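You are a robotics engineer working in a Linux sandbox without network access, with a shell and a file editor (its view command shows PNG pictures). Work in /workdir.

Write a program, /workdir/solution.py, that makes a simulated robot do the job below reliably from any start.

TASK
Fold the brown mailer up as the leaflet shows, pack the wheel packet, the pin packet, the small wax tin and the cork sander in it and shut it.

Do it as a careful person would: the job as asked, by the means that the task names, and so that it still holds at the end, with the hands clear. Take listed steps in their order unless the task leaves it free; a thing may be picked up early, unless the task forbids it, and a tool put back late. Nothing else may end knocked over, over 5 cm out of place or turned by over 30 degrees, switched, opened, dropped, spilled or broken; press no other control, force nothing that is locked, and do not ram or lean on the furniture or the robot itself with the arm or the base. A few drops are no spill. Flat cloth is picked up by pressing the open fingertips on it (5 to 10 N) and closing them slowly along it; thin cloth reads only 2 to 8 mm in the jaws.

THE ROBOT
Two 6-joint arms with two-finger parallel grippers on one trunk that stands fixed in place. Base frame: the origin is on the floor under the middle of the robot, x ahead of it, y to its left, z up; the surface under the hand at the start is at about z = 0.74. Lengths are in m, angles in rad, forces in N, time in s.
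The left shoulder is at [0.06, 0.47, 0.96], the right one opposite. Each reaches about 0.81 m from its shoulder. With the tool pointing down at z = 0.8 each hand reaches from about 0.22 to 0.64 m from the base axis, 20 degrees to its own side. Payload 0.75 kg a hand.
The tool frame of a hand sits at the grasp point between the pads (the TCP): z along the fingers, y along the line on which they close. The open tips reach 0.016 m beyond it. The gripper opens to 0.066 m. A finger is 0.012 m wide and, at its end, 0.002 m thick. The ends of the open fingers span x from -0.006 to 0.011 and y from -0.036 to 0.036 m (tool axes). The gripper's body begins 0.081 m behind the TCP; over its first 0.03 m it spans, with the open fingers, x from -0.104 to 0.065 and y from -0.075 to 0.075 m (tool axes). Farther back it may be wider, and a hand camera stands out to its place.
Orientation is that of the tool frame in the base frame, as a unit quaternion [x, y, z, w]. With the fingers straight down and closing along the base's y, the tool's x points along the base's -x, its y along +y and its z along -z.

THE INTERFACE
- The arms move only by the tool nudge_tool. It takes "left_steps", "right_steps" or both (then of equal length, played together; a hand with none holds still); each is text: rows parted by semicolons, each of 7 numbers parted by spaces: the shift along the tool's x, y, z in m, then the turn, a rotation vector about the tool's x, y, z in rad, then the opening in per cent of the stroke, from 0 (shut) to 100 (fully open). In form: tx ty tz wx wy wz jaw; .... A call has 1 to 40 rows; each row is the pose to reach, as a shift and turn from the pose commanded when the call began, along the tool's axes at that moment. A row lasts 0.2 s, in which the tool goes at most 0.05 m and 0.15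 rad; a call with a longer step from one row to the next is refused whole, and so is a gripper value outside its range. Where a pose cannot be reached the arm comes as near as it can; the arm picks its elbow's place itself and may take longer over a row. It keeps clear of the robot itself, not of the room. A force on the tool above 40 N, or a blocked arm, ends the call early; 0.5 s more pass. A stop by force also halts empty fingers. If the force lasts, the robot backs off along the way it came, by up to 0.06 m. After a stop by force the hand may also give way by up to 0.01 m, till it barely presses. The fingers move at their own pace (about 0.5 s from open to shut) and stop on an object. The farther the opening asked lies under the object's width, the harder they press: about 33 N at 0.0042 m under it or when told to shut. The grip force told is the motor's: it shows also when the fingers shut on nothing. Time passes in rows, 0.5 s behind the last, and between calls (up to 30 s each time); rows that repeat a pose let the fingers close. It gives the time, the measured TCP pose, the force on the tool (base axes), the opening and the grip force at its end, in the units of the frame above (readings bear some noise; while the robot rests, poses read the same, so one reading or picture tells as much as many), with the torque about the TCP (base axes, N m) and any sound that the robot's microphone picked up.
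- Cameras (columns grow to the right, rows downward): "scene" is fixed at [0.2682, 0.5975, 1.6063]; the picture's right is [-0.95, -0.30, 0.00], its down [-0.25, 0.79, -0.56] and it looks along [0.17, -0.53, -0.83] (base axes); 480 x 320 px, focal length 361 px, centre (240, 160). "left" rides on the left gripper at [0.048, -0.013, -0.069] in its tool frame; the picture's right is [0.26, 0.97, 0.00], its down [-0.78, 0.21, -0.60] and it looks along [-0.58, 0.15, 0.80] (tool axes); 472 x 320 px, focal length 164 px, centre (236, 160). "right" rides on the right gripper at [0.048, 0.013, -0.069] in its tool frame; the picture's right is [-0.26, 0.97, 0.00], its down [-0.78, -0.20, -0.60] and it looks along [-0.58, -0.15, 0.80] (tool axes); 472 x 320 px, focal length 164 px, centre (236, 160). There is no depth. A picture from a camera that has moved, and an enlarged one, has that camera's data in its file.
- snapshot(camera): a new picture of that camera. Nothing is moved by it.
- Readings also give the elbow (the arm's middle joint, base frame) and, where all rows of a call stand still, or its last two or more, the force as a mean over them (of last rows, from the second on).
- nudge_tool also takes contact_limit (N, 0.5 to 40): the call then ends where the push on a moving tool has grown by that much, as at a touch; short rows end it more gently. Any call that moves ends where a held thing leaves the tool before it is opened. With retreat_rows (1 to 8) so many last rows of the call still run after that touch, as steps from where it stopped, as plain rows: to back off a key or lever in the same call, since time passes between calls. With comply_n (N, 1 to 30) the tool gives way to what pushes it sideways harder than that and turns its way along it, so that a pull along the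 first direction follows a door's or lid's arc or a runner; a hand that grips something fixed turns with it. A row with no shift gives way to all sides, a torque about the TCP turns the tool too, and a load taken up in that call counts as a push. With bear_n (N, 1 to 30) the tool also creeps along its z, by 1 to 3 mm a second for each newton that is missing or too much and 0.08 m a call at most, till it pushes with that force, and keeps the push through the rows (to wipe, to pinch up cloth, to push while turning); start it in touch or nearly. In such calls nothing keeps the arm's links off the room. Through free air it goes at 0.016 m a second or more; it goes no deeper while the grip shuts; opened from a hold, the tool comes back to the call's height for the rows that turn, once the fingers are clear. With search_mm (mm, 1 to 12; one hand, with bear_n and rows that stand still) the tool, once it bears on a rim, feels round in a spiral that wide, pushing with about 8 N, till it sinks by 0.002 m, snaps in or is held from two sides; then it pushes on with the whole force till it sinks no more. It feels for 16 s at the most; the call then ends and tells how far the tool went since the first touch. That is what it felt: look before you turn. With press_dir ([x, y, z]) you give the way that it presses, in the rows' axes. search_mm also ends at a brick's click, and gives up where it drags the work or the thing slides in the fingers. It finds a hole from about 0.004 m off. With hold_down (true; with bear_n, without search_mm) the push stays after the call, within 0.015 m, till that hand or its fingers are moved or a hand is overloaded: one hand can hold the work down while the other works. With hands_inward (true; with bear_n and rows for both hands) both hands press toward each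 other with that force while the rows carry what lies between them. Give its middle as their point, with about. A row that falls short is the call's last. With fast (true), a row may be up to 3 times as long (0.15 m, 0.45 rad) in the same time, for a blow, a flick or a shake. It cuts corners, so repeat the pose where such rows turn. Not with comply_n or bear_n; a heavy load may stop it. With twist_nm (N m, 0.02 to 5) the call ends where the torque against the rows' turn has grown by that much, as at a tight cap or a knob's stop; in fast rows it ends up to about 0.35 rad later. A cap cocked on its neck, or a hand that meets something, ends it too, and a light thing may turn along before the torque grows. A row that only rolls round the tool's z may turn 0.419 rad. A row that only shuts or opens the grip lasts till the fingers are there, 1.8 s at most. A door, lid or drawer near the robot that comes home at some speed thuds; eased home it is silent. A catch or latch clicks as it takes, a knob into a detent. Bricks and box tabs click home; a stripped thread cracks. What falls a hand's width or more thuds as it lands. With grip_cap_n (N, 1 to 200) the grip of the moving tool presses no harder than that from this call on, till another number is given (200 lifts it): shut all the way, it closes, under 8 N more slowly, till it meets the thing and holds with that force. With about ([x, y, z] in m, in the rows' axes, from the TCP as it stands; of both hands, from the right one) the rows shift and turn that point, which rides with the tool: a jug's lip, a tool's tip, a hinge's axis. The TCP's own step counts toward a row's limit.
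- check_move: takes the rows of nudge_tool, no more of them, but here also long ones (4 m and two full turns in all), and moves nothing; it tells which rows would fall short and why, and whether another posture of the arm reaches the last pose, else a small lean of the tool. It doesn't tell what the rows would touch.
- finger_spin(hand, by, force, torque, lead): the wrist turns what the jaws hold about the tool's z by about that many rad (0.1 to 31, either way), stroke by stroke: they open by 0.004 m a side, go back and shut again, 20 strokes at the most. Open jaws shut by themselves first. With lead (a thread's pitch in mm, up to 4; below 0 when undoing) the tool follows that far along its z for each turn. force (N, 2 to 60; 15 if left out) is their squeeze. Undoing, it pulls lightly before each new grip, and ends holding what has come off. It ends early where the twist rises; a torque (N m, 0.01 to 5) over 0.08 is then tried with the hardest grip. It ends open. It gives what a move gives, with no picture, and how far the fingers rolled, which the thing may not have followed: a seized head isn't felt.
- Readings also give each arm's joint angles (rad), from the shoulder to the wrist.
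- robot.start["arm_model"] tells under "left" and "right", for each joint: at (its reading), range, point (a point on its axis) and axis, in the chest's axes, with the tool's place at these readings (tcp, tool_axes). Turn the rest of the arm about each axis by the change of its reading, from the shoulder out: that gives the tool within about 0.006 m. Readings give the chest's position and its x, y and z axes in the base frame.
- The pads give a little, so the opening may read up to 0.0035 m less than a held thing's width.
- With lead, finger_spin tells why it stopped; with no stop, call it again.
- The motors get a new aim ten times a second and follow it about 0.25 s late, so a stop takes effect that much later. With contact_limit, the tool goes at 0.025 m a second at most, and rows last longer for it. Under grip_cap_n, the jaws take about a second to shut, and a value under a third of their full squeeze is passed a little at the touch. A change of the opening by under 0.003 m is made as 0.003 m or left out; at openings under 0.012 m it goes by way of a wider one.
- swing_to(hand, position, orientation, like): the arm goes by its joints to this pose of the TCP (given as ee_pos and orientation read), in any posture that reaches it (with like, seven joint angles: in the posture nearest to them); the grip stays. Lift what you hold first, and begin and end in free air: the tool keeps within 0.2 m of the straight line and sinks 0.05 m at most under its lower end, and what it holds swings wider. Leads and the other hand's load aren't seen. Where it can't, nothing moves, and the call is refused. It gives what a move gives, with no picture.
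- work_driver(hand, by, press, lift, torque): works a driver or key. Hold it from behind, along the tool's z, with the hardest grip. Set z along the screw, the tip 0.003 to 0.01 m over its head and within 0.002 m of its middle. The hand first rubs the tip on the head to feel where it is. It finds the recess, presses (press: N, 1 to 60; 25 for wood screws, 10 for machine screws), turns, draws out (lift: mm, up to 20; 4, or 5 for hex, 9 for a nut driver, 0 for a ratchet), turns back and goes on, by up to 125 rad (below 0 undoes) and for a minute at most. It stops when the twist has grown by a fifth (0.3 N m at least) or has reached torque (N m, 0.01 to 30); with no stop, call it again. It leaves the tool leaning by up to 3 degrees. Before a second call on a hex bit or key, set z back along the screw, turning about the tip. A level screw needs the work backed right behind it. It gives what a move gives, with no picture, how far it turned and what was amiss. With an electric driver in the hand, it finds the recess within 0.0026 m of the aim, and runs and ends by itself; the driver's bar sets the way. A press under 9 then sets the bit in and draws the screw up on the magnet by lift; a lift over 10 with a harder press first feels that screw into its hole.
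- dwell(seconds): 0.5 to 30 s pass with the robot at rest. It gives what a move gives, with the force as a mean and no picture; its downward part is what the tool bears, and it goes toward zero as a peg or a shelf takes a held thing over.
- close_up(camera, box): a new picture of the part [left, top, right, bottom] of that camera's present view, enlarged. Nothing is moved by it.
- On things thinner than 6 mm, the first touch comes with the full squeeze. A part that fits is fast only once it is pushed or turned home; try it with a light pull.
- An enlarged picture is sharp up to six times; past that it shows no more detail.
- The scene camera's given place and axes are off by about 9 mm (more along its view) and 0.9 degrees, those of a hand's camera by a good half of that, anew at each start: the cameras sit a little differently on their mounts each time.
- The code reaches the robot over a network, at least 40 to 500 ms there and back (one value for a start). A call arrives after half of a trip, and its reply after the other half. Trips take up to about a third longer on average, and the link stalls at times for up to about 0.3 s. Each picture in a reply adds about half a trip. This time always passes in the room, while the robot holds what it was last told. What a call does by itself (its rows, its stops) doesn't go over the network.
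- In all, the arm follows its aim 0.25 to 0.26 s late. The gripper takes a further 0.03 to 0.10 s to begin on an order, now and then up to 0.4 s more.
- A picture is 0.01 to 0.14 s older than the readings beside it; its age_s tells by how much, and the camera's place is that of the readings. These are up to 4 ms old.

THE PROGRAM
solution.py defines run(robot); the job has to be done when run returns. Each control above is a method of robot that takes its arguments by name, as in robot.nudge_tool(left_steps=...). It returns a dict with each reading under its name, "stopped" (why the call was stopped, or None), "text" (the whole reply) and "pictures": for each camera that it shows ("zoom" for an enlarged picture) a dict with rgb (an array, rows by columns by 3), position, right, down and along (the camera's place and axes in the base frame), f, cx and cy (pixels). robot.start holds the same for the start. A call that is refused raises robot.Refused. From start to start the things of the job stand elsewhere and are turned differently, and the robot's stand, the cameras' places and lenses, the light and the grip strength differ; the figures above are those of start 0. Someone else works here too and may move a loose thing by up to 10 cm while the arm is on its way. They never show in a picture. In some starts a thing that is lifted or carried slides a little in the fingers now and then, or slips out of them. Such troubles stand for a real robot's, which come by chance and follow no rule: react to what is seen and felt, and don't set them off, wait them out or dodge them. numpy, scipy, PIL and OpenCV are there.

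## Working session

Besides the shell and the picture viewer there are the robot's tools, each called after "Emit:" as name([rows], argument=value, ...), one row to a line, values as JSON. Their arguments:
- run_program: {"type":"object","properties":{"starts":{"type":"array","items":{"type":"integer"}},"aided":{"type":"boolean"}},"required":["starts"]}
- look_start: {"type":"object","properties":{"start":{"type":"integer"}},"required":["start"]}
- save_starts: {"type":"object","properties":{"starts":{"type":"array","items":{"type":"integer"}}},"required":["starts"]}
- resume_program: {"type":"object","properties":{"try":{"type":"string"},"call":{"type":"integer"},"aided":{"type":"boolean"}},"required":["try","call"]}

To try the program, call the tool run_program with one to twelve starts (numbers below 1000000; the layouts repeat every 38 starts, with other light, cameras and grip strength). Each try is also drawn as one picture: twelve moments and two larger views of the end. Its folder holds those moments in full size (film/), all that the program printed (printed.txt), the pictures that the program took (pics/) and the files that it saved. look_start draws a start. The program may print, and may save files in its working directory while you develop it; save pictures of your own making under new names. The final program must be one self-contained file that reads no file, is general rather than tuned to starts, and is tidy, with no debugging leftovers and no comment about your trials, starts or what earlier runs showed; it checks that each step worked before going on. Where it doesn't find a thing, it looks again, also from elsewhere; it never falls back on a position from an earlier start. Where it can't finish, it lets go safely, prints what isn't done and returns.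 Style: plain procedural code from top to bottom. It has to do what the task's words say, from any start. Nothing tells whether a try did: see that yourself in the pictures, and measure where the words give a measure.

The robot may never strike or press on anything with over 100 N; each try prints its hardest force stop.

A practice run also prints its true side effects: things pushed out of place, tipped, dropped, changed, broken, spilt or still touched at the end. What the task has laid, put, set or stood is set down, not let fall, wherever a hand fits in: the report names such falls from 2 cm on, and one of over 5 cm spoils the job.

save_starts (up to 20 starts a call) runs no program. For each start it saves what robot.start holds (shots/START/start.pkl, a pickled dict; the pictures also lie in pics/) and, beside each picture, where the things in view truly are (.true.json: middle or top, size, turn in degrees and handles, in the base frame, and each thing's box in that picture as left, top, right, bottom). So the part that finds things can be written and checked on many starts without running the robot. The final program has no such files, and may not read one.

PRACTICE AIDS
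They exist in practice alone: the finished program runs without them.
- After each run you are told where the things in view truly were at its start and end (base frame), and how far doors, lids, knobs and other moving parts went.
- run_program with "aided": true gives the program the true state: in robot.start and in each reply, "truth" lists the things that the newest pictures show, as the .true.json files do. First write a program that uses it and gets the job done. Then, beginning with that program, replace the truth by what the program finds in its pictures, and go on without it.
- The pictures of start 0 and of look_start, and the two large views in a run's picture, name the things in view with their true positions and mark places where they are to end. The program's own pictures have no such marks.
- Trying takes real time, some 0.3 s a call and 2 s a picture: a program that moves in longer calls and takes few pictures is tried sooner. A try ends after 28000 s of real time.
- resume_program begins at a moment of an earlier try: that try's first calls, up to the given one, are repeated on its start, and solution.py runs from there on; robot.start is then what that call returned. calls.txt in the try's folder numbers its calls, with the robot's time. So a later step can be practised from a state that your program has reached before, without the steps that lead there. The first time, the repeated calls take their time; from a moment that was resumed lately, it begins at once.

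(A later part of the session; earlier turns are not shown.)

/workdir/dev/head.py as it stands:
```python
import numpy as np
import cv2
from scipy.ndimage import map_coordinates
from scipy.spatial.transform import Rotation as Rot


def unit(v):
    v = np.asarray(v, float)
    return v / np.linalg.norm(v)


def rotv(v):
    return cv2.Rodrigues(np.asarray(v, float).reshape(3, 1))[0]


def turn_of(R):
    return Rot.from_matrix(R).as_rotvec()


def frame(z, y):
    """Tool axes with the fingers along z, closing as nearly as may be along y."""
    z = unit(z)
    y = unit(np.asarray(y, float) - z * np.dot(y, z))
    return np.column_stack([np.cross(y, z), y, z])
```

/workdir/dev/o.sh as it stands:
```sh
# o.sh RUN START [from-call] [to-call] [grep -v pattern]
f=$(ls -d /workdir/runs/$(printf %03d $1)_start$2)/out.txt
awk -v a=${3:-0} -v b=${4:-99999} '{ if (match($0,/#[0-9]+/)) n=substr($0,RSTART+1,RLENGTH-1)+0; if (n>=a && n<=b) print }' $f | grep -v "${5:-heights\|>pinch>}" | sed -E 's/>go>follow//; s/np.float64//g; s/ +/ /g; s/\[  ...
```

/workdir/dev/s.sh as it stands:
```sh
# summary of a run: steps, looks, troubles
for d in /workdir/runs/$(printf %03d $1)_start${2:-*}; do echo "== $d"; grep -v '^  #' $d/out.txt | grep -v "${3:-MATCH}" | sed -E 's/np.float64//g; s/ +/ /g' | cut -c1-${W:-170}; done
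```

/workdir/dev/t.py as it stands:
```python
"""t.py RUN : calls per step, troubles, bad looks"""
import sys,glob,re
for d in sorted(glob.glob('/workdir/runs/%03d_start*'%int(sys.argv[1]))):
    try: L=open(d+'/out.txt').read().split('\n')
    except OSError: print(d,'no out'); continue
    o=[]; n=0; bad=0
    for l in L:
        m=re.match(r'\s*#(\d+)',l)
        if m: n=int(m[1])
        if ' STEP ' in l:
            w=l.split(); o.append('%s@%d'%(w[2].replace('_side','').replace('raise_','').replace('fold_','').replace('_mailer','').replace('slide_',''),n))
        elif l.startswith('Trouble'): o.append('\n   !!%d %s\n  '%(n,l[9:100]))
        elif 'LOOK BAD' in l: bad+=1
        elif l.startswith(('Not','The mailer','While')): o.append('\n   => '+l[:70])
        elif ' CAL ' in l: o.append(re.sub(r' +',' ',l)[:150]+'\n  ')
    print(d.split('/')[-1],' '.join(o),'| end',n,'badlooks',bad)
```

Emit:
run_program(starts=[36,7,9,26], aided=true)

```text
start 36: the program ran to its end; ended at 2471 s after 1138 calls; force stops 0; side effects: none; picture: runs/076_start36/film.png
truly, at the start (base frame, m): brown mailer middle [0.33, 0.13, 0.741], turned -84.0 degrees; wheel packet middle [0.423, -0.206, 0.765], turned -6.0 degrees; brown mailer inside top [0.334, 0.13, 0.743], turned -84.0 degrees; pin packet middle [0.421, -0.278, 0.765], turned 7.0 degrees; small wax tin middle [0.329, -0.206, 0.765], turned -90.0 degrees; cork sander middle [0.329, -0.278, 0.765], turned -12.0 degrees; goods board middle [0.375, -0.24, 0.748], turned -90.0 degrees; brown mailer right outer wall middle [0.343, 0.008, 0.741], turned to -0.0 degrees (shut 90.0, open 0.0); brown mailer right back ear middle [0.426, 0.024, 0.741], turned to 0.0 degrees (shut 90.0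, open 0.0); brown mailer back wall middle [0.416, 0.139, 0.741], turned to -0.0 degrees (shut 90.0, open 0.0); brown mailer right wall top middle [0.346, -0.024, 0.741], turned to 0.0 degrees (shut 90.0, open 0.0); brown mailer right front ear middle [0.258, 0.007, 0.741], turned to -0.0 degrees (shut 90.0, open 0.0); brown mailer front wall middle [0.246, 0.121, 0.741], turned to 0.0 degrees (shut 90.0, open 0.0); brown mailer right inner wall middle [0.35, -0.056, 0.741], turned to 0.0 degrees (shut 90.0, open 0.0); brown mailer right lid wing middle [0.51, 0.045, 0.741], turned to 0.0 degrees (shut 90.0, open 0.0); brown mailer lid middle [0.499, 0.147, 0.741], turned to -0.0 degrees (shut 90.0, open 0.0)
truly, at the end (base frame, m): brown mailer middle [0.438, 0.31, 0.742], turned -130.0 degrees; wheel packet middle [0.423, -0.206, 0.765], turned -6.0 degrees; brown mailer inside top [0.441, 0.307, 0.743], turned -130.0 degrees; pin packet middle [0.421, -0.278, 0.765], turned 7.0 degrees; small wax tin middle [0.329, -0.206, 0.765], turned -90.0 degrees; cork sander middle [0.329, -0.278, 0.765], turned -12.0 degrees; goods board middle [0.375, -0.24, 0.748], turned -90.0 degrees; brown mailer left front ear middle [0.469, 0.399, 0.771], turned to 94.2 degrees (shut 90.0, open 0.0); brown mailer left inner wall middle [0.523, 0.411, 0.801], turned to 57.4 degrees (shut 90.0, open 0.0); brown mailer front wall middle [0.393, 0.348, 0.77], turned to 85.2 degrees (shut 90.0, open 0.0); brown mailer left lid wing middle [0.548, 0.352, 0.855], turned to -0.0 degrees (shut 90.0, open 0.0); brown mailer tuck flap middle [0.482, 0.273, 0.935], turned to 0.0 degrees (shut 90.0, open 0.0); brown mailer left outer wall middle [0.515, 0.401, 0.756], turned to 29.5 degrees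 (shut 90.0, open 0.0); brown mailer lid middle [0.482, 0.273, 0.854], turned to 0.1 degrees (shut 90.0, open 0.0); brown mailer left back ear middle [0.52, 0.357, 0.769], turned to 92.7 degrees (shut 90.0, open 0.0); brown mailer right front ear middle [0.312, 0.27, 0.768], turned to -29.4 degrees (shut 90.0, open 0.0)
truly, parts that move: brown mailer right outer wall turns from 90 (shut) to 0 (open) degrees: -0 at the start, -15.3 to 5.8 on the way, -0 at the end; brown mailer right back ear turns from 90 (shut) to 0 (open) degrees: 0 at the start, -24.5 to 0.6 on the way, -21.5 at the end; brown mailer back wall turns from 90 (shut) to 0 (open) degrees: -0 at the start, -0.2 to 154.9 on the way, 89.8 at the end; brown mailer right wall top turns from 90 (shut) to 0 (open) degrees: 0 at the start, -1 to 6.9 on the way, -0.1 at the end; brown mailer right front ear turns from 90 (shut) to 0 (open) degrees: -0 at the start, -30.5 to 0.7 on the way, -29.4 at the end; brown mailer front wall turns from 90 (shut) to 0 (open) degrees: 0 at the start, -1.6 to 157.7 on the way, 85.2 at the end; brown mailer right inner wall turns from 90 (shut) to 0 (open) degrees: 0 at the start, -0.1 to 7.4 on the way, 0.1 at the end; brown mailer right lid wing turns from 90 (shut) to 0 (open) degrees: 0 at the start, 0 to 0.5 on the way, 0.1 at the end
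Trouble: the card slipped from the fingers
Trouble: the tabs would not click home
Trouble: the fingers missed the card
Trouble: the fingers missed the card
Not done: roll the left inner wall over; turn the mailer round; fold the right ears in; raise the right outer wall; roll the right inner wall over; make room beside the mailer; pack the small wax tin; pack the pin packet; pack the wheel packet; pack the cork sander; bring the mailer back; fold the right wing; turn the mailer back; fold the left wing; fold the flap; shut the lid

start 7: the program ran to its end; ended at 2503 s after 1235 calls; force stops 0; side effects: none; picture: runs/076_start7/film.png
truly, at the start (base frame, m): brown mailer middle [0.469, 0.289, 0.741], turned -88.0 degrees; wheel packet middle [0.523, -0.006, 0.765], turned -6.0 degrees; brown mailer inside top [0.473, 0.289, 0.743], turned -88.0 degrees; pin packet middle [0.521, -0.078, 0.765], turned 7.0 degrees; small wax tin middle [0.429, -0.006, 0.765], turned -90.0 degrees; cork sander middle [0.429, -0.078, 0.765], turned -12.0 degrees; brown mailer front wall middle [0.384, 0.286, 0.741], turned to 0.0 degrees (shut 90.0, open 0.0); brown mailer right front ear middle [0.39, 0.171, 0.741], turned to -0.0 degrees (shut 90.0, open 0.0); brown mailer left front ear middle [0.38, 0.4, 0.741], turned to -0.0 degrees (shut 90.0, open 0.0); brown mailer right outer wall middle [0.474, 0.167, 0.741], turned to -0.0 degrees (shut 90.0, open 0.0); brown mailer back wall middle [0.555, 0.293, 0.741], turned to -0.0 degrees (shut 90.0, open 0.0); brown mailer left outer wall middle [0.464, 0.412, 0.741], turned to -0.0 degrees (shut 90.0, open 0.0); brown mailer right wall top middle [0.476, 0.134, 0.741], turned to 0.0 degrees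 (shut 90.0, open 0.0); brown mailer left wall top middle [0.463, 0.444, 0.741], turned to 0.0 degrees (shut 90.0, open 0.0); brown mailer right back ear middle [0.558, 0.178, 0.741], turned to 0.0 degrees (shut 90.0, open 0.0); goods board middle [0.475, -0.04, 0.748], turned -90.0 degrees
truly, at the end (base frame, m): brown mailer middle [0.395, 0.173, 0.754], turned -93.0 degrees; wheel packet middle [0.523, -0.006, 0.765], turned -6.0 degrees; brown mailer inside top [0.399, 0.173, 0.756], turned -93.0 degrees; pin packet middle [0.521, -0.078, 0.765], turned 7.0 degrees; small wax tin middle [0.431, -0.01, 0.765], turned -87.0 degrees; cork sander middle [0.429, -0.078, 0.765], turned -12.0 degrees; brown mailer left inner wall middle [0.404, 0.359, 0.742], turned to 1.1 degrees (shut 90.0, open 0.0); brown mailer left lid wing middle [0.488, 0.283, 0.852], turned to -1.4 degrees (shut 90.0, open 0.0); brown mailer left wall top middle [0.403, 0.328, 0.742], turned to 1.5 degrees (shut 90.0, open 0.0); brown mailer left front ear middle [0.323, 0.293, 0.76], turned to 6.2 degrees (shut 90.0, open 0.0); brown mailer right inner wall middle [0.386, -0.011, 0.779], turned to 1.0 degrees (shut 90.0, open 0.0); brown mailer left outer wall middle [0.401, 0.295, 0.743], turned to 3.6 degrees (shut 90.0, open 0.0); brown mailer left back ear middle [0.462, 0.287, 0.769], turned to 5.8 degrees (shut 90.0, open 0.0); goods board middle [0.475, -0.04, 0.748], turned -90.0 degrees; brown mailer right wall top middle [0.388, 0.02, 0.773], turned to 1.0 degrees (shut 90.0, open 0.0); brown mailer tuck flap middle [0.504, 0.188, 0.939], turned to 0.0 degrees (shut 90.0, open 0.0)
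truly, parts that move: brown mailer front wall turns from 90 (shut) to 0 (open) degrees: 0 at the start, -1.1 to 83.6 on the way, 34.8 at the end; brown mailer right front ear turns from 90 (shut) to 0 (open) degrees: -0 at the start, -0 to 0.6 on the way, 0.1 at the end; brown mailer left front ear turns from 90 (shut) to 0 (open) degrees: -0 at the start, -63.9 to 118.4 on the way, 6.2 at the end; brown mailer right outer wall turns from 90 (shut) to 0 (open) degrees: -0 at the start, -0 to 4.5 on the way, 2.3 at the end; brown mailer back wall turns from 90 (shut) to 0 (open) degrees: -0 at the start, -0 to 155.7 on the way, 75 at the end; brown mailer left outer wall turns from 90 (shut) to 0 (open) degrees: -0 at the start, -0.4 to 3.9 on the way, 3.6 at the end; brown mailer right wall top turns from 90 (shut) to 0 (open) degrees: 0 at the start, 0 to 1.8 on the way, 1 at the end; brown mailer left wall top turns from 90 (shut) to 0 (open) degrees: 0 at the start, -0.3 to 4.7 on the way, 1.5 at the end
Trouble: the card slipped from the fingers
Trouble: the front wall would not stand
Trouble: the mailer was not found again
Trouble: the mailer was not found again
Not done: raise the front wall; fold the left ears in; raise the left outer wall; roll the left inner wall over; turn the mailer round; fold the right ears in; raise the right outer wall; roll the right inner wall over; make room beside the mailer; pack the small wax tin; pack the pin packet; pack the wheel packet; pack the cork sander; bring the mailer back; fold the right wing; turn the mailer back; fold the left wing; fold the flap; shut the lid

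start 9: the program ran to its end; ended at 2344 s after 1112 calls; force stops 1, the hardest at 44 N; side effects: none; picture: runs/076_start9/film.png
truly, at the start (base frame, m): brown mailer middle [0.399, 0.287, 0.741], turned -67.0 degrees; wheel packet middle [0.457, -0.064, 0.765], turned 101.0 degrees; brown mailer inside top [0.403, 0.288, 0.743], turned -67.0 degrees; pin packet middle [0.526, -0.045, 0.765], turned 114.0 degrees; small wax tin middle [0.484, -0.154, 0.765], turned 17.0 degrees; cork sander middle [0.553, -0.133, 0.765], turned 95.0 degrees; brown mailer front wall middle [0.321, 0.253, 0.741], turned to 0.0 degrees (shut 90.0, open 0.0); brown mailer right front ear middle [0.368, 0.148, 0.741], turned to -0.0 degrees (shut 90.0, open 0.0); brown mailer right outer wall middle [0.448, 0.174, 0.741], turned to -0.0 degrees (shut 90.0, open 0.0); brown mailer left front ear middle [0.276, 0.359, 0.741], turned to -0.0 degrees (shut 90.0, open 0.0); brown mailer right wall top middle [0.461, 0.144, 0.741], turned to 0.0 degrees (shut 90.0, open 0.0); brown mailer back wall middle [0.478, 0.321, 0.741], turned to -0.0 degrees (shut 90.0, open 0.0); brown mailer left outer wall middle [0.351, 0.399, 0.741], turned to -0.0 degrees (shut 90.0, open 0.0); brown mailer right inner wall middle [0.473, 0.115, 0.741], turned to 0.0 degrees (shut 90.0, open 0.0); brown mailer right back ear middle [0.522, 0.215, 0.741], turned to 0.0 degrees (shut 90.0, open 0.0); brown mailer left wall top middle [0.338, 0.429, 0.741], turned to 0.0 degrees (shut 90.0, open 0.0)
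truly, at the end (base frame, m): brown mailer middle [0.409, 0.308, 0.741], turned -124.0 degrees; wheel packet middle [0.457, -0.064, 0.765], turned 101.0 degrees; brown mailer inside top [0.412, 0.305, 0.743], turned -124.0 degrees; pin packet middle [0.526, -0.045, 0.765], turned 114.0 degrees; small wax tin middle [0.484, -0.154, 0.765], turned 17.0 degrees; cork sander middle [0.553, -0.133, 0.765], turned 95.0 degrees; brown mailer left inner wall middle [0.483, 0.419, 0.789], turned to 78.0 degrees (shut 90.0, open 0.0); brown mailer left front ear middle [0.434, 0.404, 0.769], turned to 79.7 degrees (shut 90.0, open 0.0); brown mailer left lid wing middle [0.522, 0.356, 0.855], turned to 0.6 degrees (shut 90.0, open 0.0); brown mailer left outer wall middle [0.476, 0.408, 0.752], turned to 20.2 degrees (shut 90.0, open 0.0); brown mailer front wall middle [0.362, 0.339, 0.77], turned to 89.3 degrees (shut 90.0, open 0.0); brown mailer left back ear middle [0.49, 0.366, 0.771], turned to 80.8 degrees (shut 90.0, open 0.0); brown mailer tuck flap middle [0.472, 0.266, 0.934], turned to -0.0 degrees (shut 90.0, open 0.0); brown mailer lid middle [0.465, 0.27, 0.854], turned to -0.1 degrees (shut 90.0, open 0.0); goods board middle [0.503, -0.1, 0.748], turned 17.0 degrees; brown mailer back wall middle [0.458, 0.275, 0.771], turned to 84.4 degrees (shut 90.0, open 0.0)
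truly, parts that move: brown mailer front wall turns from 90 (shut) to 0 (open) degrees: 0 at the start, 0 to 157.4 on the way, 89.3 at the end; brown mailer right front ear turns from 90 (shut) to 0 (open) degrees: -0 at the start, -31.4 to 0.6 on the way, -28.5 at the end; brown mailer right outer wall turns from 90 (shut) to 0 (open) degrees: -0 at the start, -14.3 to 4.6 on the way, 0.8 at the end; brown mailer left front ear turns from 90 (shut) to 0 (open) degrees: -0 at the start, -59.5 to 140.4 on the way, 79.7 at the end; brown mailer right wall top turns from 90 (shut) to 0 (open) degrees: 0 at the start, -1 to 6.5 on the way, 1 at the end; brown mailer back wall turns from 90 (shut) to 0 (open) degrees: -0 at the start, -1.4 to 155 on the way, 84.4 at the end; brown mailer left outer wall turns from 90 (shut) to 0 (open) degrees: -0 at the start, -6 to 90.4 on the way, 20.2 at the end; brown mailer right inner wall turns from 90 (shut) to 0 (open) degrees: 0 at the start, 0 to 7.9 on the way, 0.7 at the end
Trouble: stopped in row 3 (left hand): the force on the tool passed its limit at 44 N (the readings are from after the stop); the commanded pose is now the measured one
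Trouble: the tabs would not click home
Trouble: the outer wall would not rise
Trouble: the outer wall would not rise
Not done: roll the left inner wall over; turn the mailer round; fold the right ears in; raise the right outer wall; roll the right inner wall over; make room beside the mailer; pack the small wax tin; pack the pin packet; pack the wheel packet; pack the cork sander; bring the mailer back; fold the right wing; turn the mailer back; fold the left wing; fold the flap; shut the lid

start 26: the program ran to its end; ended at 2265 s after 1218 calls; force stops 0; side effects: none; picture: runs/076_start26/film.png
truly, at the start (base frame, m): brown mailer middle [0.45, 0.256, 0.741], turned -56.0 degrees; wheel packet middle [0.519, -0.014, 0.765], turned -3.0 degrees; brown mailer inside top [0.453, 0.258, 0.743], turned -56.0 degrees; pin packet middle [0.521, -0.086, 0.765], turned 10.0 degrees; small wax tin middle [0.425, -0.019, 0.765], turned -87.0 degrees; cork sander middle [0.429, -0.091, 0.765], turned -9.0 degrees; brown mailer front wall middle [0.379, 0.209, 0.741], turned to 0.0 degrees (shut 90.0, open 0.0); brown mailer right front ear middle [0.443, 0.114, 0.741], turned to -0.0 degrees (shut 90.0, open 0.0); brown mailer left front ear middle [0.316, 0.305, 0.741], turned to -0.0 degrees (shut 90.0, open 0.0); brown mailer right outer wall middle [0.518, 0.154, 0.741], turned to -0.0 degrees (shut 90.0, open 0.0); goods board middle [0.473, -0.05, 0.748], turned -87.0 degrees; brown mailer left outer wall middle [0.382, 0.358, 0.741], turned to -0.0 degrees (shut 90.0, open 0.0); brown mailer right wall top middle [0.536, 0.127, 0.741], turned to 0.0 degrees (shut 90.0, open 0.0); brown mailer back wall middle [0.521, 0.304,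 0.741], turned to -0.0 degrees (shut 90.0, open 0.0); brown mailer left wall top middle [0.364, 0.385, 0.741], turned to 0.0 degrees (shut 90.0, open 0.0); brown mailer right inner wall middle [0.553, 0.101, 0.741], turned to 0.0 degrees (shut 90.0, open 0.0)
truly, at the end (base frame, m): brown mailer middle [0.392, 0.341, 0.741], turned 75.0 degrees; wheel packet middle [0.519, -0.014, 0.765], turned -3.0 degrees; brown mailer inside top [0.388, 0.342, 0.743], turned 75.0 degrees; pin packet middle [0.521, -0.086, 0.765], turned 10.0 degrees; small wax tin middle [0.38, 0.381, 0.752], turned -11.0 degrees; cork sander middle [0.429, -0.091, 0.765], turned -9.0 degrees; brown mailer right lid wing middle [0.364, 0.456, 0.855], turned to 0.9 degrees (shut 90.0, open 0.0); brown mailer tuck flap middle [0.336, 0.356, 0.935], turned to -0.0 degrees (shut 90.0, open 0.0); brown mailer right wall top middle [0.415, 0.428, 0.8], turned to 87.4 degrees (shut 90.0, open 0.0); brown mailer lid middle [0.337, 0.356, 0.854], turned to 0.2 degrees (shut 90.0, open 0.0); brown mailer right outer wall middle [0.416, 0.431, 0.771], turned to 89.5 degrees (shut 90.0, open 0.0); brown mailer back wall middle [0.337, 0.356, 0.771], turned to 89.5 degrees (shut 90.0, open 0.0); brown mailer left lid wing middle [0.31, 0.256, 0.855], turned to 0.5 degrees (shut 90.0, open 0.0); brown mailer front wall middle [0.447, 0.326, 0.77], turned to 89.9 degrees (shut 90.0, open 0.0); brown mailer left wall top middle [0.368, 0.254, 0.799], turned to 93.0 degrees (shut 90.0, open 0.0); goods board middle [0.473, -0.05, 0.748], turned -87.0 degrees
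truly, parts that move: brown mailer front wall turns from 90 (shut) to 0 (open) degrees: 0 at the start, 0 to 157.4 on the way, 89.9 at the end; brown mailer right front ear turns from 90 (shut) to 0 (open) degrees: -0 at the start, -30.5 to 117.9 on the way, 89.5 at the end; brown mailer left front ear turns from 90 (shut) to 0 (open) degrees: -0 at the start, -59.3 to 148.8 on the way, 89.5 at the end; brown mailer right outer wall turns from 90 (shut) to 0 (open) degrees: -0 at the start, -3.7 to 90.4 on the way, 89.5 at the end; brown mailer left outer wall turns from 90 (shut) to 0 (open) degrees: -0 at the start, -16.3 to 90.5 on the way, 89.5 at the end; brown mailer right wall top turns from 90 (shut) to 0 (open) degrees: 0 at the start, -0.5 to 99.3 on the way, 87.4 at the end; brown mailer back wall turns from 90 (shut) to 0 (open) degrees: -0 at the start, -0.6 to 154.3 on the way, 89.5 at the end; brown mailer left wall top turns from 90 (shut) to 0 (open) degrees: 0 at the start, -0.2 to 96.4 on the way, 93 at the end
Trouble: the card slipped from the fingers
Trouble: the ears would not stay in
Trouble: the pin packet would not go in
Trouble: the pin packet would not go in
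Trouble: the pin packet would not go in
Not done: pack the pin packet; pack the wheel packet; pack the cork sander; bring the mailer back; fold the right wing; turn the mailer back; fold the left wing; fold the flap; shut the lid
```

```bash
cd /workdir; python3 dev/t.py 76; W=130 dev/s.sh 76 36 | head -60
```

```text
076_start26 #60 CAL 0.448 0.256 -56.2 | box 1 2 -0 y0 t0 [ 0.3 0.2 -0.3 -0.5 0.9 -5.2] [-0.4 -0.1 0.2 0.6 0.7 -1.4]
   blank@60 wall@111 
   !!219 the card slipped from the fingers
   wall@259 ears@357 
   !!428 the ears would not stay in
   start@445 finish@468 move@529 ears@553 start@589 finish@615 move@678 pack@701 pack@770 
   !!915 the pin packet would not go in
   
   !!1064 the pin packet would not go in
   
   !!1213 the pin packet would not go in
   
   => Not done: pack the pin packet; pack the wheel packet; pack the cork sa | end 1213 badlooks 6
076_start36 #60 CAL 0.329 0.135 -83.6 | box 5 0 -0 y-0 t0 [ 1.5 0.3 -0.1 -6.6 1.3 0.6] [-0.4 -0.1 0.2 2.1 -1. 0.2]
   blank@60 wall@77 
   !!164 the card slipped from the fingers
   wall@218 ears@433 start@463 finish@490 
   !!812 the tabs would not click home
   
   !!1091 the fingers missed the card
   
   !!1127 the fingers missed the card
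   
   => Not done: roll the left inner wall over; turn the mailer round; fold t | end 1135 badlooks 4
076_start7 #60 CAL 0.472 0.292 -87.4 | box 3 -3 -0 y-1 t0 [ 1.1 -0.1 0.3 -4.3 -1. -1. ] [ 1.3 0.4 -0.7 -2. -1.8 1.2]
   blank@60 wall@77 
   !!160 the card slipped from the fingers
   wall@229 
   !!672 the front wall would not stand
   
   !!1169 the mailer was not found again
   
   !!1229 the mailer was not found again
   
   => Not done: raise the front wall; fold the left ears in; raise the left  | end 1229 badlooks 49
076_start9 #60 CAL 0.401 0.285 -66.5 | box -2 -1 -0 y-0 t0 [-1.1 -0.2 0. 3. -0.3 3.5] [-0. 0.2 -0.3 -0.2 0.5 -0.5]
   blank@60 wall@92 
   !!102 stopped in row 3 (left hand): the force on the tool passed its limit at 44 N (the readings 
   wall@217 ears@343 start@374 finish@401 
   !!689 the tabs would not click home
   
   !!842 the outer wall would not rise
   
   !!1107 the outer wall would not rise
   
   => Not done: roll the left inner wall over; turn the mailer round; fold t | end 1107 badlooks 10
== /workdir/runs/076_start36
#60 CAL 0.329 0.135 -83.6 | box 5 0 -0 y-0 t0 [ 1.5 0.3 -0.1 -6.6 1.3 0.6] [-0.4 -0.1 0.2 2.1 -1. 0.2]
#60 STEP slide_blank 0.31
#77 LOOK ok (445, 6) 0.304 0.317 -87.1 | box 6 3 1 y-1 t0 
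#77 STEP raise_wall back ((0.31), 0.32, -88) (0.4, 0.31, -100)
#106 LOOK ok (507, 1) 0.305 0.317 -86.6 | box 6 2 1 y-0 t0 earBL=15(16)
#137 LOOK ok (511, 2) 0.305 0.313 -86.1 | box 6 2 -0 y-1 t0 earBL=29(30)
#153 LOOK ok (534, 27) 0.311 0.318 -88.2 | box 6 3 1 y-1 t0 earBL=59(60)
Trouble: the card slipped from the fingers
#176 LOOK ok (461, 5) 0.332 0.335 -107.8 | box 6 6 -0 y-0 t0 topL=6(-0)
#192 LOOK ok (530, 28) 0.306 0.317 -88.2 | box 6 3 1 y-1 t0 topL=5(-0) earBL=59(59)
#218 LOOK ok (683, 26) 0.372 0.321 -110.0 | box 6 5 -0 y-1 t0 back=91(90) earBR=-24 earBL=8(7)
#218 STEP raise_wall front (0.4, 0.31, -112) (0.4, 0.31, -112)
#247 LOOK ok (658, 5) 0.372 0.322 -110.0 | box 6 5 -0 y-1 t0 earFL=1(2)
#275 LOOK ok (665, 1) 0.377 0.325 -110.4 | box 7 6 1 y-1 t0 earFL=1(3)
#304 LOOK ok (668, 0) 0.378 0.326 -110.7 | box 6 6 -0 y-0 t0 earFL=3(4)
#333 LOOK ok (666, 1) 0.380 0.325 -110.8 | box 7 5 1 y-0 t0 earFL=3(4)
#362 LOOK ok (671, 2) 0.384 0.326 -109.9 | box 7 6 -0 y-0 t0 earFL=18(17)
#392 LOOK ok (670, 6) 0.384 0.327 -109.2 | box 7 5 -0 y-1 t0 topL=6(1) earFL=24(23)
#408 LOOK ok (717, 9) 0.404 0.311 -112.4 | box 7 6 1 y-1 t0 topL=6(1) earFL=61(60)
#433 LOOK ok (912, 5) 0.411 0.304 -114.6 | box 7 7 -0 y-0 t0 front=92(92) earFR=-29 earFL=-2(-3)
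#433 STEP fold_ears -1
#445 LOOK ok (801, 18) 0.418 0.314 -114.9 | box 7 6 1 y-1 t0 topR=5(-0) innerR=-5(0)
#463 LOOK ok (986, 40) 0.423 0.314 -116.0 | box 7 7 1 y-1 t0 innerR=-5(0) earFL=83 earBL=83
#463 STEP start_side -1 (0.41, 0.31, -124)
#472 LOOK ok (974, 23) 0.423 0.314 -116.0 | box 6 6 1 y-1 t0 
#490 LOOK ok (1017, 39) 0.413 0.310 -123.2 | box 6 6 -0 y-1 t0 outerL=27(28)
#490 STEP finish_side -1 (0.41, 0.31, -124)
#507 LOOK ok (1009, 55) 0.418 0.317 -124.0 | box 7 7 1 y-0 t0 topR=5(-0) innerR=-5(0)
#540 LOOK ok (891, 6) 0.422 0.321 -123.8 | box 6 7 1 y-1 t0 outerL=53 topL=78(52) innerL=35(62)
#561 LOOK ok (947, 30) 0.410 0.336 -118.8 | box 8 7 1 y-0 t0 outerL=52 topL=79(22) innerL=3(66)
#570 LOOK ok (767, 27) 0.409 0.335 -118.7 | box 7 7 1 y-0 t0 topL=78(22) innerL=3(66) earBL=88(82)
#586 LOOK ok (937, 24) 0.414 0.305 -123.8 | box 6 7 -0 y-0 t0 outerL=51(50) topL=78(22) innerL=4(66) earBL=88(82)
#602 LOOK ok (952, 19) 0.417 0.315 -123.8 | box 7 7 1 y-0 t0 topL=78(22) innerL=5(66)
#624 LOOK ok (869, 9) 0.425 0.310 -126.6 | box 6 7 1 y-0 t0 outerL=53 topL=78(33) innerL=15(67)
#645 LOOK ok (860, 21) 0.416 0.328 -122.1 | box 8 6 1 y-1 t0 outerL=52 topL=80(20) innerL=2(68)
#667 LOOK ok (951, 12) 0.416 0.327 -122.3 | box 8 7 1 y-1 t0 outerL=41 topL=78(46) innerL=34(69)
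#688 LOOK ok (924, 33) 0.402 0.340 -117.2 | box 8 7 1 y-1 t0 outerL=50 topL=79(22) innerL=5(68)
#697 LOOK ok (778, 26) 0.402 0.340 -117.2 | box 8 7 1 y-1 t0 topL=77(22) innerL=5(68)
#713 LOOK ok (950, 24) 0.410 0.309 -123.4 | box 7 7 -0 y-1 t0 outerL=48(48) topL=77(22) innerL=7(68) earFL=81(86) earBL=88(83)
#725 LOOK ok (956, 15) 0.414 0.317 -123.8 | box 7 7 1 y-0 t0 topL=77(22) innerL=9(68)
#748 LOOK ok (960, 12) 0.419 0.316 -125.3 | box 8 7 1 y-1 t0 outerL=39 topL=78(46) innerL=33(68)
#769 LOOK ok (940, 22) 0.405 0.332 -120.2 | box 8 7 1 y-1 t0 outerL=49 topL=79(23) innerL=6(68)
#791 LOOK ok (833, 9) 0.408 0.331 -120.8 | box 9 6 2 y-1 t1 outerR=2(-3) innerR=-4(1) outerL=40 topL=79(53) innerL=35(62)
#812 LOOK ok (954, 35) 0.393 0.343 -116.2 | box 8 7 1 y-1 t0 outerL=47 topL=79(26) innerL=4(63)
Trouble: the tabs would not click home
#824 LOOK BAD (908, 51) 0.392 0.341 -116.0 | box 8 7 1 y-1 t0 topL=57(26) innerL=28(63) earFL=108(82) earBL=120(84)
#827 LOOK ok (1299, 105) 0.392 0.340 -116.1 | box 7 7 1 y-1 t0 
#833 LOOK ok (799, 38) 0.393 0.341 -116.0 | box 8 7 1 y-1 t0 topL=54(26) innerL=31(63) earFL=92(82) earBL=122(84)
#849 LOOK ok (1000, 53) 0.412 0.306 -123.5 | box 8 7 1 y-1 t0 outerL=46(45) topL=54(26) innerL=32(63) earFL=93(86) earBL=122(82)
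#862 LOOK ok (978, 47) 0.413 0.310 -123.6 | box 7 7 1 y-0 t0 topL=55(26) innerL=33(63)
#884 LOOK ok (870, 36) 0.423 0.304 -126.7 | box 8 7 1 y-0 t0 outerL=49 topL=78(39) innerL=19(64)
#905 LOOK ok (941, 44) 0.414 0.321 -121.9 | box 8 7 1 y-0 t0 outerL=48 topL=79(25) innerL=2(63)
#926 LOOK ok (955, 54) 0.418 0.318 -123.6 | box 8 7 1 y-0 t0 outerL=32 topL=79(45) innerL=26(64)
#948 LOOK ok (946, 51) 0.432 0.306 -128.3 | box 7 8 1 y-1 t0 outerL=25 innerL=21(44)
#972 LOOK ok (977, 59) 0.439 0.300 -130.8 | box 7 7 1 y-0 t0 outerL=23 innerL=21(44)
#981 LOOK ok (1001, 53) 0.438 0.299 -130.8 | box 6 7 1 y-0 t0 topL=82(62) innerL=20(44) earFL=91(82) earBL=120(82)
#997 LOOK ok (1026, 79) 0.410 0.310 -123.2 | box 7 7 1 y-1 t0 outerL=23(21) topL=83(62) innerL=20(44) earFL=90(82) earBL=119(82)
#1014 LOOK ok (1013, 79) 0.411 0.316 -123.4 | box 6 7 1 y-1 t0 innerL=20(44)
#1037 LOOK ok (988, 49) 0.424 0.311 -126.8 | box 6 8 1 y-1 t0 outerL=20 innerL=21(44)
```

```bash
cd /workdir; dev/o.sh 76 36 154 165; dev/o.sh 76 7 150 161; dev/o.sh 76 26 208 220; echo; dev/o.sh 76 36 508 540
```

```text
 #156 lift_wall>take_ear>approach l [-120.7 129.3 14.4] F0,-6,2 g22.0 | box 6 3 1 y-1 t0 
 #157 lift_wall>take_ear>approach l [-97.5 104.3 18.3] F-1,6,-3 g22.0 | box 6 3 1 y-1 t0 
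 #160 lift_wall>bend>lead>follow l [-101.2 93.2 36.9] F0,5,-2 g2.5 | box 10 -1 4 y-1 t3 earBL=41 back=19 front=3 
 #161 lift_wall>bend>lead>follow l [-104. 83.5 38.6] F2,-4,4 g4.6 | box 9 -11 5 y-2 t4 earBL=22 back=25 
 #162 lift_wall>carry>follow l [-73.5 189.1 39.1] F1,-8,2 g4.9 | box 15 72 6 y-15 t5 back=24 
 #163 lift_wall>bend>lead>follow l [-104.9 57.4 52.2] F-2,5,-2 g9.0 | box -3 -44 10 y-8 t7 earBL=12 back=30 
 #164 lift_wall>bend>lead>follow l [-105.6 51.6 49.7] F1,-1,0 g0.0 | box -6 -66 1 y-8 t0 earBL=32 back=10 front=1 row 3 (left): the held thing left th
Trouble: the card slipped from the fingers
 #152 lift_wall>take_ear>approach l [-120.6 129.4 14.7] F0,-5,2 g22.0 | box 4 -2 1 y-0 t0 
 #153 lift_wall>take_ear>approach l [-96.2 104.8 19. ] F0,9,-3 g22.0 | box 4 -2 1 y-0 t0 
 #156 lift_wall>bend>lead>follow l [-102.8 93.6 38.2] F-1,6,-1 g2.5 | box 6 -5 4 y-0 t4 earBL=40 back=20 front=3 
 #157 lift_wall>bend>lead>follow l [-104.2 82.9 40.2] F1,-3,3 g5.0 | box 6 -18 6 y-1 t5 earBL=22 back=24 
 #158 lift_wall>carry>follow l [-75.9 109.2 40.4] F1,-6,2 g5.3 | box 12 -11 6 y-13 t5 
 #159 lift_wall>bend>lead>follow l [-107.6 59. 54.1] F-2,6,-2 g9.6 | box -4 -45 10 y-6 t8 earBL=8 back=30 
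 #160 lift_wall>bend>lead>follow l [-104.9 52.1 51.2] F1,-1,0 g0.0 | box -4 -68 1 y-6 t1 earBL=29 back=10 front=1 row 3 (left): the held thing left th
Trouble: the card slipped from the fingers
#212 LOOK ok (488, 4) 0.391 0.318 -88.4 | box -1 2 1 y-1 t0 earBL=61(60)
 #215 lift_wall>take_ear>approach l [-119.4 129.9 14.5] F1,-9,2 g21.8 | box -1 2 1 y-1 t0 
 #216 lift_wall>take_ear>approach l [-98.1 104.3 22.2] F-1,8,-3 g21.8 | box -1 2 1 y-1 t0 
 #219 lift_wall>bend>lead>follow l [-100.7 92.5 39.3] F0,-1,0 g0.0 | box 9 -14 1 y0 t0 earBL=55 row 8 (left): the held thing left the tool; 
Trouble: the card slipped from the fingers

 #510 set_upright>approach l [-97.3 17.4 80.8] F-1,1,2 g29.5 | box 5 8 1 y-0 t0 
 #511 set_upright>approach l [-96.5 38.2 46.9] F2,-3,2 g29.5 | box 5 8 1 y-0 t0 
 #514 set_upright>bend>lead>follow l [-93. 26.2 41.2] F0,0,4 g2.0 | box 4 6 1 y-0 t0 earBL=87 outerL=26 back=92 
 #515 set_upright>bend>lead>follow l [-92.9 31.2 45.1] F1,-1,-2 g2.0 | box 3 7 1 y-0 t0 back=87 
 #516 set_upright>let_go>grip l [-94.9 32.4 46.8] F0,0,-2 g23.9 | box 3 7 1 y-0 t0 earBL=82 
 #517 set_upright>let_go>away l [-92.1 2. 85.8] F-2,4,-3 g23.9 | box 3 7 1 y-0 t0 
 #519 roll_side>approach l [-232.7 25.5 48.3] F9,-5,2 g12.0 | box 3 7 1 y-0 t0 
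 #520 roll_side>approach l [-200. 25.9 39.8] F-7,6,-2 g12.0 | box 3 7 1 y-0 t0 outerL=30 
 #521 roll_side>follow l [-80.5 45.7 39. ] F0,3,0 g40.0 | box 3 7 -0 y-0 t0 earBL=90 topL=96 innerL=33 outerL=90 earFL=90 back=85 
 #522 squeeze_side>follow l [-84.1 44.9 33.3] F0,0,0 g26.3 | box 3 7 1 y-0 t0 innerL=52 topL=98 row 3 (left): the held thing left the tool; 
 #524 squeeze_side>follow l [-86.5 45.3 30.9] F-2,0,5 g25.8 | box 3 7 -0 y-0 t0 innerL=60 
 #525 squeeze_side>grip l [-86.4 45.3 30.9] F-2,1,5 g25.8 | box 3 7 -0 y-0 t0 
 #526 squeeze_side>follow l [-93.3 46.1 35.7] F4,-1,-2 g10.6 | box 2 7 1 y-0 t1 innerL=112 topL=68 
 #527 squeeze_side>grip l [-93.4 46.2 35.9] F3,-1,-2 g10.6 | box 2 7 1 y-0 t1 
 #528 squeeze_side>follow l [-93.5 46. 33.6] F3,-5,8 g8.3 | box 2 7 -0 y-0 t0 innerL=114 topL=66 
 #529 squeeze_side>bear>follow l [-93.6 46.1 33.3] F-1,1,10 g8.3 | box 2 7 -0 y-0 t0 
 #530 squeeze_side>bear>follow l [-93.7 47.4 33.2] F1,-7,18 g8.3 | box 2 8 -0 y-1 t0 
 #531 squeeze_side>bear>follow l [-93.9 50.3 32.7] F3,-11,20 g8.4 | box 1 10 1 y-1 t0 innerL=111 topL=69 
 #532 squeeze_side>grip l [-92.5 48.1 24.2] F2,-5,16 g24.5 | box 1 10 -0 y-1 t0 innerL=95 topL=72 
 #533 squeeze_side>away l [-91.1 19.9 97.1] F-2,4,-4 g23.9 | box 1 7 1 y-0 t0 innerL=62 topL=52 earBL=84 earFL=82 outerL=52 
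 #535 look>gaze>travel l [-50.5 -148.5 202.7] F-3,2,0 g65.9 | box 1 7 1 y-0 t0 front=82 
#540 LOOK ok (891, 6) 0.422 0.321 -123.8 | box 6 7 1 y-1 t0 outerL=53 topL=78(52) innerL=35(62)
```

```bash
cd /workdir; dev/o.sh 76 26 483 528 "heights\|>pinch>\|>look>\|approach"; echo; dev/o.sh 76 26 630 660 "heights\|>pinch>\|>look>\|approach"; echo; dev/o.sh 76 9 417 452 "heights\|>pinch>\|>look>\|approach"
```

```text
#484 LOOK ok (835, 22) 0.417 0.320 -123.1 | box -1 -1 1 y0 t0 
 #489 roll_side>follow l [-77.7 44.8 38.4] F-1,1,1 g39.6 | box -2 -0 -0 y0 t0 earBL=90 innerL=38 topL=91 outerL=90 earFL=90 
 #490 squeeze_side>follow l [-83.7 44.3 32.3] F-1,0,0 g25.4 | box -3 -1 -0 y0 t0 innerL=60 topL=94 row 4 (left): the held thing left the tool; 
 #492 squeeze_side>follow l [-85.4 45.1 29.5] F-2,2,6 g26.1 | box -3 -1 -0 y0 t0 innerL=62 topL=96 
 #493 squeeze_side>grip l [-85.4 45. 29.5] F-2,1,5 g26.1 | box -3 -1 -0 y0 t0 
 #494 squeeze_side>follow l [-92.3 46.7 35.5] F3,0,-3 g10.6 | box -4 0 2 y-1 t1 innerL=110 topL=71 
 #495 squeeze_side>grip l [-92.2 46.8 35.8] F3,0,-2 g10.6 | box -4 0 2 y-1 t1 
 #496 squeeze_side>follow l [-93. 45.7 32.3] F2,-2,4 g8.6 | box -5 -0 -0 y0 t0 
 #497 squeeze_side>bear>follow l [-93.2 46. 32. ] F0,-2,13 g8.6 | box -5 -0 -0 y0 t0 
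 #498 squeeze_side>bear>follow l [-93.1 48.2 31.4] F0,-7,16 g8.6 | box -4 1 1 y-1 t0 innerL=107 topL=73 
 #499 squeeze_side>bear>follow l [-93.3 51.3 29.9] F4,-11,21 g8.6 | box -5 3 1 y-1 t0 innerL=100 topL=81 back=87 heard: click, click
 #500 squeeze_side>grip l [-94.2 51.4 28.3] F4,-9,24 g23.8 | box -5 3 1 y-1 t0 outerR=-1 
 #501 squeeze_side>away l [-90.8 19.3 88.3] F-1,3,-3 g23.8 | box -6 -2 1 y0 t0 
#508 LOOK ok (774, 39) 0.417 0.325 -122.9 | box -2 1 1 y-0 t0 outerL=126 innerL=118
 #517 press_tabs>bear>follow l [-88.5 -29.1 61.7] F2,-2,13 g0.0 | box -2 1 1 y-0 t0 innerL=98 
 #518 press_tabs>bear>follow l [-89.2 -28.1 60.2] F4,-7,23 g0.0 | box -2 1 2 y-0 t1 innerR=2 topL=92 innerL=88 outerR=-4 
 #519 press_tabs>away l [-89.7 -28.4 112. ] F0,0,-3 g0.0 | box -2 1 1 y-0 t0 outerR=-1 
#526 LOOK BAD (745, 41) 0.418 0.325 -123.1 | box -1 -0 1 y0 t0 outerL=99 topL=80(91) innerL=109

#632 LOOK ok (897, 44) 0.391 0.241 -284.6 | box 1 -1 -0 y-0 t0 
 #637 roll_side>follow l [77.3 40.7 34.9] F0,5,4 g37.6 | box 2 -1 -0 y-0 t0 earBR=89 innerR=35 topR=98 outerR=89 earFR=90 
 #638 squeeze_side>follow l [83. 40.8 32.2] F0,0,0 g25.4 | box 2 -1 -0 y-0 t0 innerR=54 row 4 (left): the held thing left the tool; 
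 #640 squeeze_side>follow l [84.3 41.3 28.7] F3,8,7 g26.1 | box 2 -1 -0 y-0 t0 innerR=59 
 #641 squeeze_side>grip l [84.3 41.3 28.6] F2,7,7 g26.4 | box 2 -1 -0 y-0 t0 
 #642 squeeze_side>follow l [91.6 41.4 33.1] F-2,-6,-4 g10.6 | box 2 -1 1 y-0 t0 innerR=110 topR=70 
 #643 squeeze_side>grip l [91.7 41.4 33.3] F-2,-7,-3 g10.6 | box 2 -1 1 y-0 t0 
 #644 squeeze_side>follow l [91.3 41.4 31.2] F2,7,6 g8.6 | box 2 -1 -0 y-0 t0 
 #645 squeeze_side>bear>follow l [91.2 41.2 31. ] F2,7,13 g8.3 | box 2 -1 -0 y-0 t0 
 #646 squeeze_side>bear>follow l [91. 41.1 29.9] F3,7,17 g8.6 | box 2 -1 -0 y-0 t0 innerR=104 topR=76 
 #647 squeeze_side>bear>follow l [91.1 41. 27.8] F3,2,21 g8.6 | box 2 -1 -0 y-0 t0 innerR=101 topR=80 heard: click, click
 #648 squeeze_side>grip l [89.5 42.2 18.2] F2,1,11 g23.8 | box 2 -1 -0 y-0 t0 
 #649 squeeze_side>away l [89. 20.1 106.5] F0,0,-2 g23.8 | box 3 -1 -0 y-0 t0 
#656 LOOK BAD (862, 38) 0.391 0.242 -284.5 | box 1 -1 -0 y-1 t0 outerR=91 innerR=95
#659 LOOK ok (1223, 117) 0.391 0.242 -284.4 | box 1 -1 -0 y-1 t0 outerR=90 innerR=96

#417 LOOK ok (825, 10) 0.414 0.312 -123.2 | box 0 -2 1 y0 t0 
 #422 roll_side>follow l [-78.5 44. 38.4] F0,1,1 g40.0 | box -1 -1 -0 y0 t0 earBL=90 innerL=55 topL=79 outerL=90 earFL=90 
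 #423 squeeze_side>follow l [-85. 44.4 29.9] F-1,0,5 g26.6 | box -1 -1 -0 y0 t0 earBL=93 innerL=71 topL=90 
 #424 squeeze_side>grip l [-84.9 44.4 29.7] F-1,1,4 g26.6 | box -1 -1 -0 y0 t0 
 #425 squeeze_side>follow l [-92.2 43.7 33.8] F1,-2,0 g10.4 | box -1 -1 2 y0 t1 earBL=90 innerL=112 topL=68 
 #426 squeeze_side>grip l [-92.3 43.9 34. ] F2,-1,0 g10.4 | box -1 -1 2 y0 t1 
 #427 squeeze_side>follow l [-92.2 42.9 31.9] F0,-1,3 g8.3 | box -2 -3 1 y0 t0 innerL=116 topL=64 
 #428 squeeze_side>bear>follow l [-92.6 44.9 31.7] F1,-8,12 g8.3 | box -2 -1 -0 y0 t0 
 #429 squeeze_side>bear>follow l [-92.6 45.9 31.3] F1,-9,18 g8.4 | box -2 -1 1 y-1 t0 
 #430 squeeze_side>bear>follow l [-93.3 49.1 31.1] F3,-10,20 g8.5 | box -2 2 1 y-1 t0 innerL=113 topL=67 
 #431 squeeze_side>grip l [-92.9 49.6 28.9] F3,-7,23 g24.6 | box -2 2 -0 y-1 t0 innerL=101 
 #432 squeeze_side>away l [-92.1 16.1 89. ] F-1,3,-3 g24.5 | box -3 -0 1 y-1 t0 innerL=67 topL=48 earFL=80 earBL=82 outerL=52 
 #434 look>gaze>travel l [-48.7 -148.8 202.4] F-3,4,0 g66.0 | box -3 -0 1 y-1 t0 front=82 
#439 LOOK ok (816, 2) 0.417 0.315 -123.9 | box -0 -1 1 y-0 t0 outerL=52 topL=79(47) innerL=31(67)
 #443 roll_side>follow l [-74.6 42.1 32.8] F0,3,0 g49.4 | box 0 1 5 y-0 t3 earBL=87 outerL=77 innerL=116 topL=-2 earFL=103 outerR=3 
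 #444 squeeze_side>follow l [-73.2 42.8 22.1] F6,0,4 g49.4 | box -1 1 2 y-0 t1 earBL=89 outerL=89 earFL=132 outerR=1 
 #445 squeeze_side>grip l [-74.2 42.4 21.6] F5,1,3 g49.6 | box -1 1 2 y-0 t1 innerL=113 topL=1 earFL=131 
 #446 squeeze_side>follow l [-85.4 42.9 29.1] F8,-2,0 g49.9 | box -4 1 7 y-0 t3 earBL=87 outerL=78 innerL=110 topL=8 earFL=104 outerR=3 
 #447 squeeze_side>grip l [-86. 42.8 29.4] F7,-1,0 g49.9 | box -4 1 7 y-0 t3 
 #448 squeeze_side>follow l [-88.2 41. 23.5] F4,-3,2 g49.9 | box -5 -1 3 y1 t1 outerL=72 innerL=108 earFL=88 outerR=-2 
 #449 squeeze_side>bear>follow l [-91.1 45.1 23.9] F5,-5,11 g50.8 | box -4 0 3 y-0 t1 innerR=2 innerL=106 topL=12 outerR=-5 
 #450 squeeze_side>bear>follow l [-91.2 45.6 23.2] F2,-6,17 g50.8 | box -4 0 2 y-0 t1 
 #451 squeeze_side>bear>follow l [-91.9 46.3 23.5] F6,-10,25 g50.9 | box -4 0 3 y-0 t1 
 #452 squeeze_side>grip l [-92.1 46.4 23.4] F5,-6,21 g50.8 | box -4 0 3 y-0 t1 back=85 
```

```bash
cd /workdir; W=120 dev/s.sh 76 7 | sed -n '9,26p'; dev/o.sh 76 36 219 247 ">look>\|travel"; dev/o.sh 76 9 93 103 ">look>"
```

```text
Trouble: the card slipped from the fingers
#172 LOOK BAD (165, 256) 0.461 0.329 -47.4 | box -83 -95 1 y-59 t0 front=15(1) back=71(10) lid=98(0) outerL=10(0) topL=-
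#175 LOOK BAD (320, 526) 0.392 0.358 -120.0 | box 57 -34 1 y14 t0 back=-40(10) lid=86(0) flap=-46(0) outerR=14(0) earBR=
#175 LOOK BAD (320, 526) 0.392 0.358 -120.0 | box 57 -34 1 y14 t0 back=-40(10) lid=86(0) flap=-46(0) outerR=14(0) earBR=
#178 LOOK BAD (304, 377) 0.391 0.355 -119.8 | box 53 -35 1 y14 t0 front=22(1) back=-35(10) lid=82(0) outerL=111(0) topL=
#178 LOOK BAD (304, 377) 0.391 0.355 -119.8 | box 53 -35 1 y14 t0 front=22(1) back=-35(10) lid=82(0) outerL=111(0) topL=
#181 LOOK BAD (495, 140) 0.337 0.331 -105.7 | box 6 -1 1 y-0 t0 front=21(1) outerR=30(0) topR=96(0) innerR=18(0) earBR=4
#181 LOOK BAD (495, 140) 0.337 0.331 -105.7 | box 6 -1 1 y-0 t0 front=21(1) outerR=30(0) topR=96(0) innerR=18(0) earBR=4
#184 LOOK ok (536, 3) 0.337 0.331 -105.5 | box 6 -2 1 y-0 t0 
#200 LOOK BAD (372, 66) 0.389 0.321 -88.3 | box 5 -3 1 y0 t0 earBL=59(58)
#203 LOOK ok (641, 74) 0.389 0.321 -88.3 | box 4 -2 1 y0 t0 earBL=58(58)
#229 LOOK ok (539, 11) 0.373 0.321 -109.3 | box 6 -0 1 y0 t0 back=89(90) earBR=-26 earBL=9(7)
#229 STEP raise_wall front (0.4, 0.31, -112) (0.4, 0.31, -112)
#258 LOOK ok (460, 6) 0.374 0.322 -109.1 | box 5 0 1 y0 t0 earFL=16(16)
#285 LOOK ok (457, 7) 0.372 0.322 -108.5 | box 5 -0 -0 y0 t0 earFL=27(27)
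#301 LOOK ok (546, 14) 0.403 0.311 -112.2 | box 5 -1 -0 y0 t0 earFL=60(60)
#326 LOOK BAD (542, 27) 0.379 0.281 -142.6 | box 5 3 1 y-0 t0 front=40(39) earFR=1 earFL=-4(-4)
#329 LOOK ok (681, 92) 0.380 0.281 -142.7 | box 5 2 1 y-0 t0 front=40(39) earFR=1(0) earFL=-4
 #220 pinch_roll>grip l [-114.6 -79.9 60.4] F-2,4,-1 g65.9 | box 6 5 -0 y-1 t0 
 #229 pinch_roll>heights>bear>follow l [-115.8 -79.3 0.9] F3,-10,15 g65.2 | box 6 5 -0 y-1 t0 
 #230 pinch_roll>heights>bear>follow l [-116.3 -76.6 2.2] F-1,-1,12 g65.9 | box 6 5 1 y-1 t0 
 #231 pinch_roll>heights>bear>follow l [-116.7 -76.1 0.6] F1,-7,16 g65.9 | box 7 5 1 y-1 t0 
 #232 pinch_roll>heights>bear>follow l [-116.6 -75.9 0.2] F-1,-1,12 g65.9 | box 7 5 1 y-1 t0 
 #233 pinch_roll>grip l [-114. -75.2 0.1] F2,-2,18 g58.2 | box 5 7 1 y-1 t0 
 #234 pinch_roll>grip l [-114. -75.3 0.1] F2,-2,16 g58.2 | box 5 7 1 y-1 t0 
 #235 pinch_roll>bear>follow l [-109.9 -74.9 16.5] F0,-5,13 g50.7 | box 4 6 1 y-1 t0 earFL=2 
 #236 pinch_roll>away l [-108.3 -77.6 20.4] F0,2,-4 g51.9 | box 4 5 -0 y-1 t0 back=88 
 #238 pinch_roll>grip l [-109.4 -79.3 20.5] F0,-1,7 g64.7 | box 4 5 1 y-1 t0 
 #239 pinch_roll>grip l [-109.4 -79.3 20.5] F-1,-2,9 g64.7 | box 4 5 1 y-1 t0 
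 #240 pinch_roll l [-114.9 -78.4 46.6] F0,0,-4 g65.9 | box 4 5 -0 y-1 t0 
 #241 pinch_roll>away l [-115. -79.5 75.6] F0,0,-3 g65.9 | box 4 5 -0 y-1 t0 
#247 LOOK ok (658, 5) 0.372 0.322 -110.0 | box 6 5 -0 y-1 t0 earFL=1(2)
 #94 pinch_roll>grip l [-114.3 79.8 58.1] F-1,-4,1 g66.0 | box -1 -2 1 y-0 t0 
 #100 pinch_roll>heights>bear>follow l [-115.6 80.5 3.8] F-2,-7,18 g66.0 | box -1 -2 1 y-0 t0 
 #101 pinch_roll>heights>bear>follow l [-115.1 85.2 6.3] F-1,-2,0 g66.0 | box -1 -2 1 y-0 t0 
 #102 pinch_roll>heights>bear>follow l [-114.4 89.5 3.8] F0,-5,23 g66.0 | box -1 -2 1 y-0 t0 row 3 (left): the force on the tool passed its limit at 4
Trouble: the force on the tool passed its limit at 44 N (the readings are from after the stop); the commanded pose is now the measured one
```

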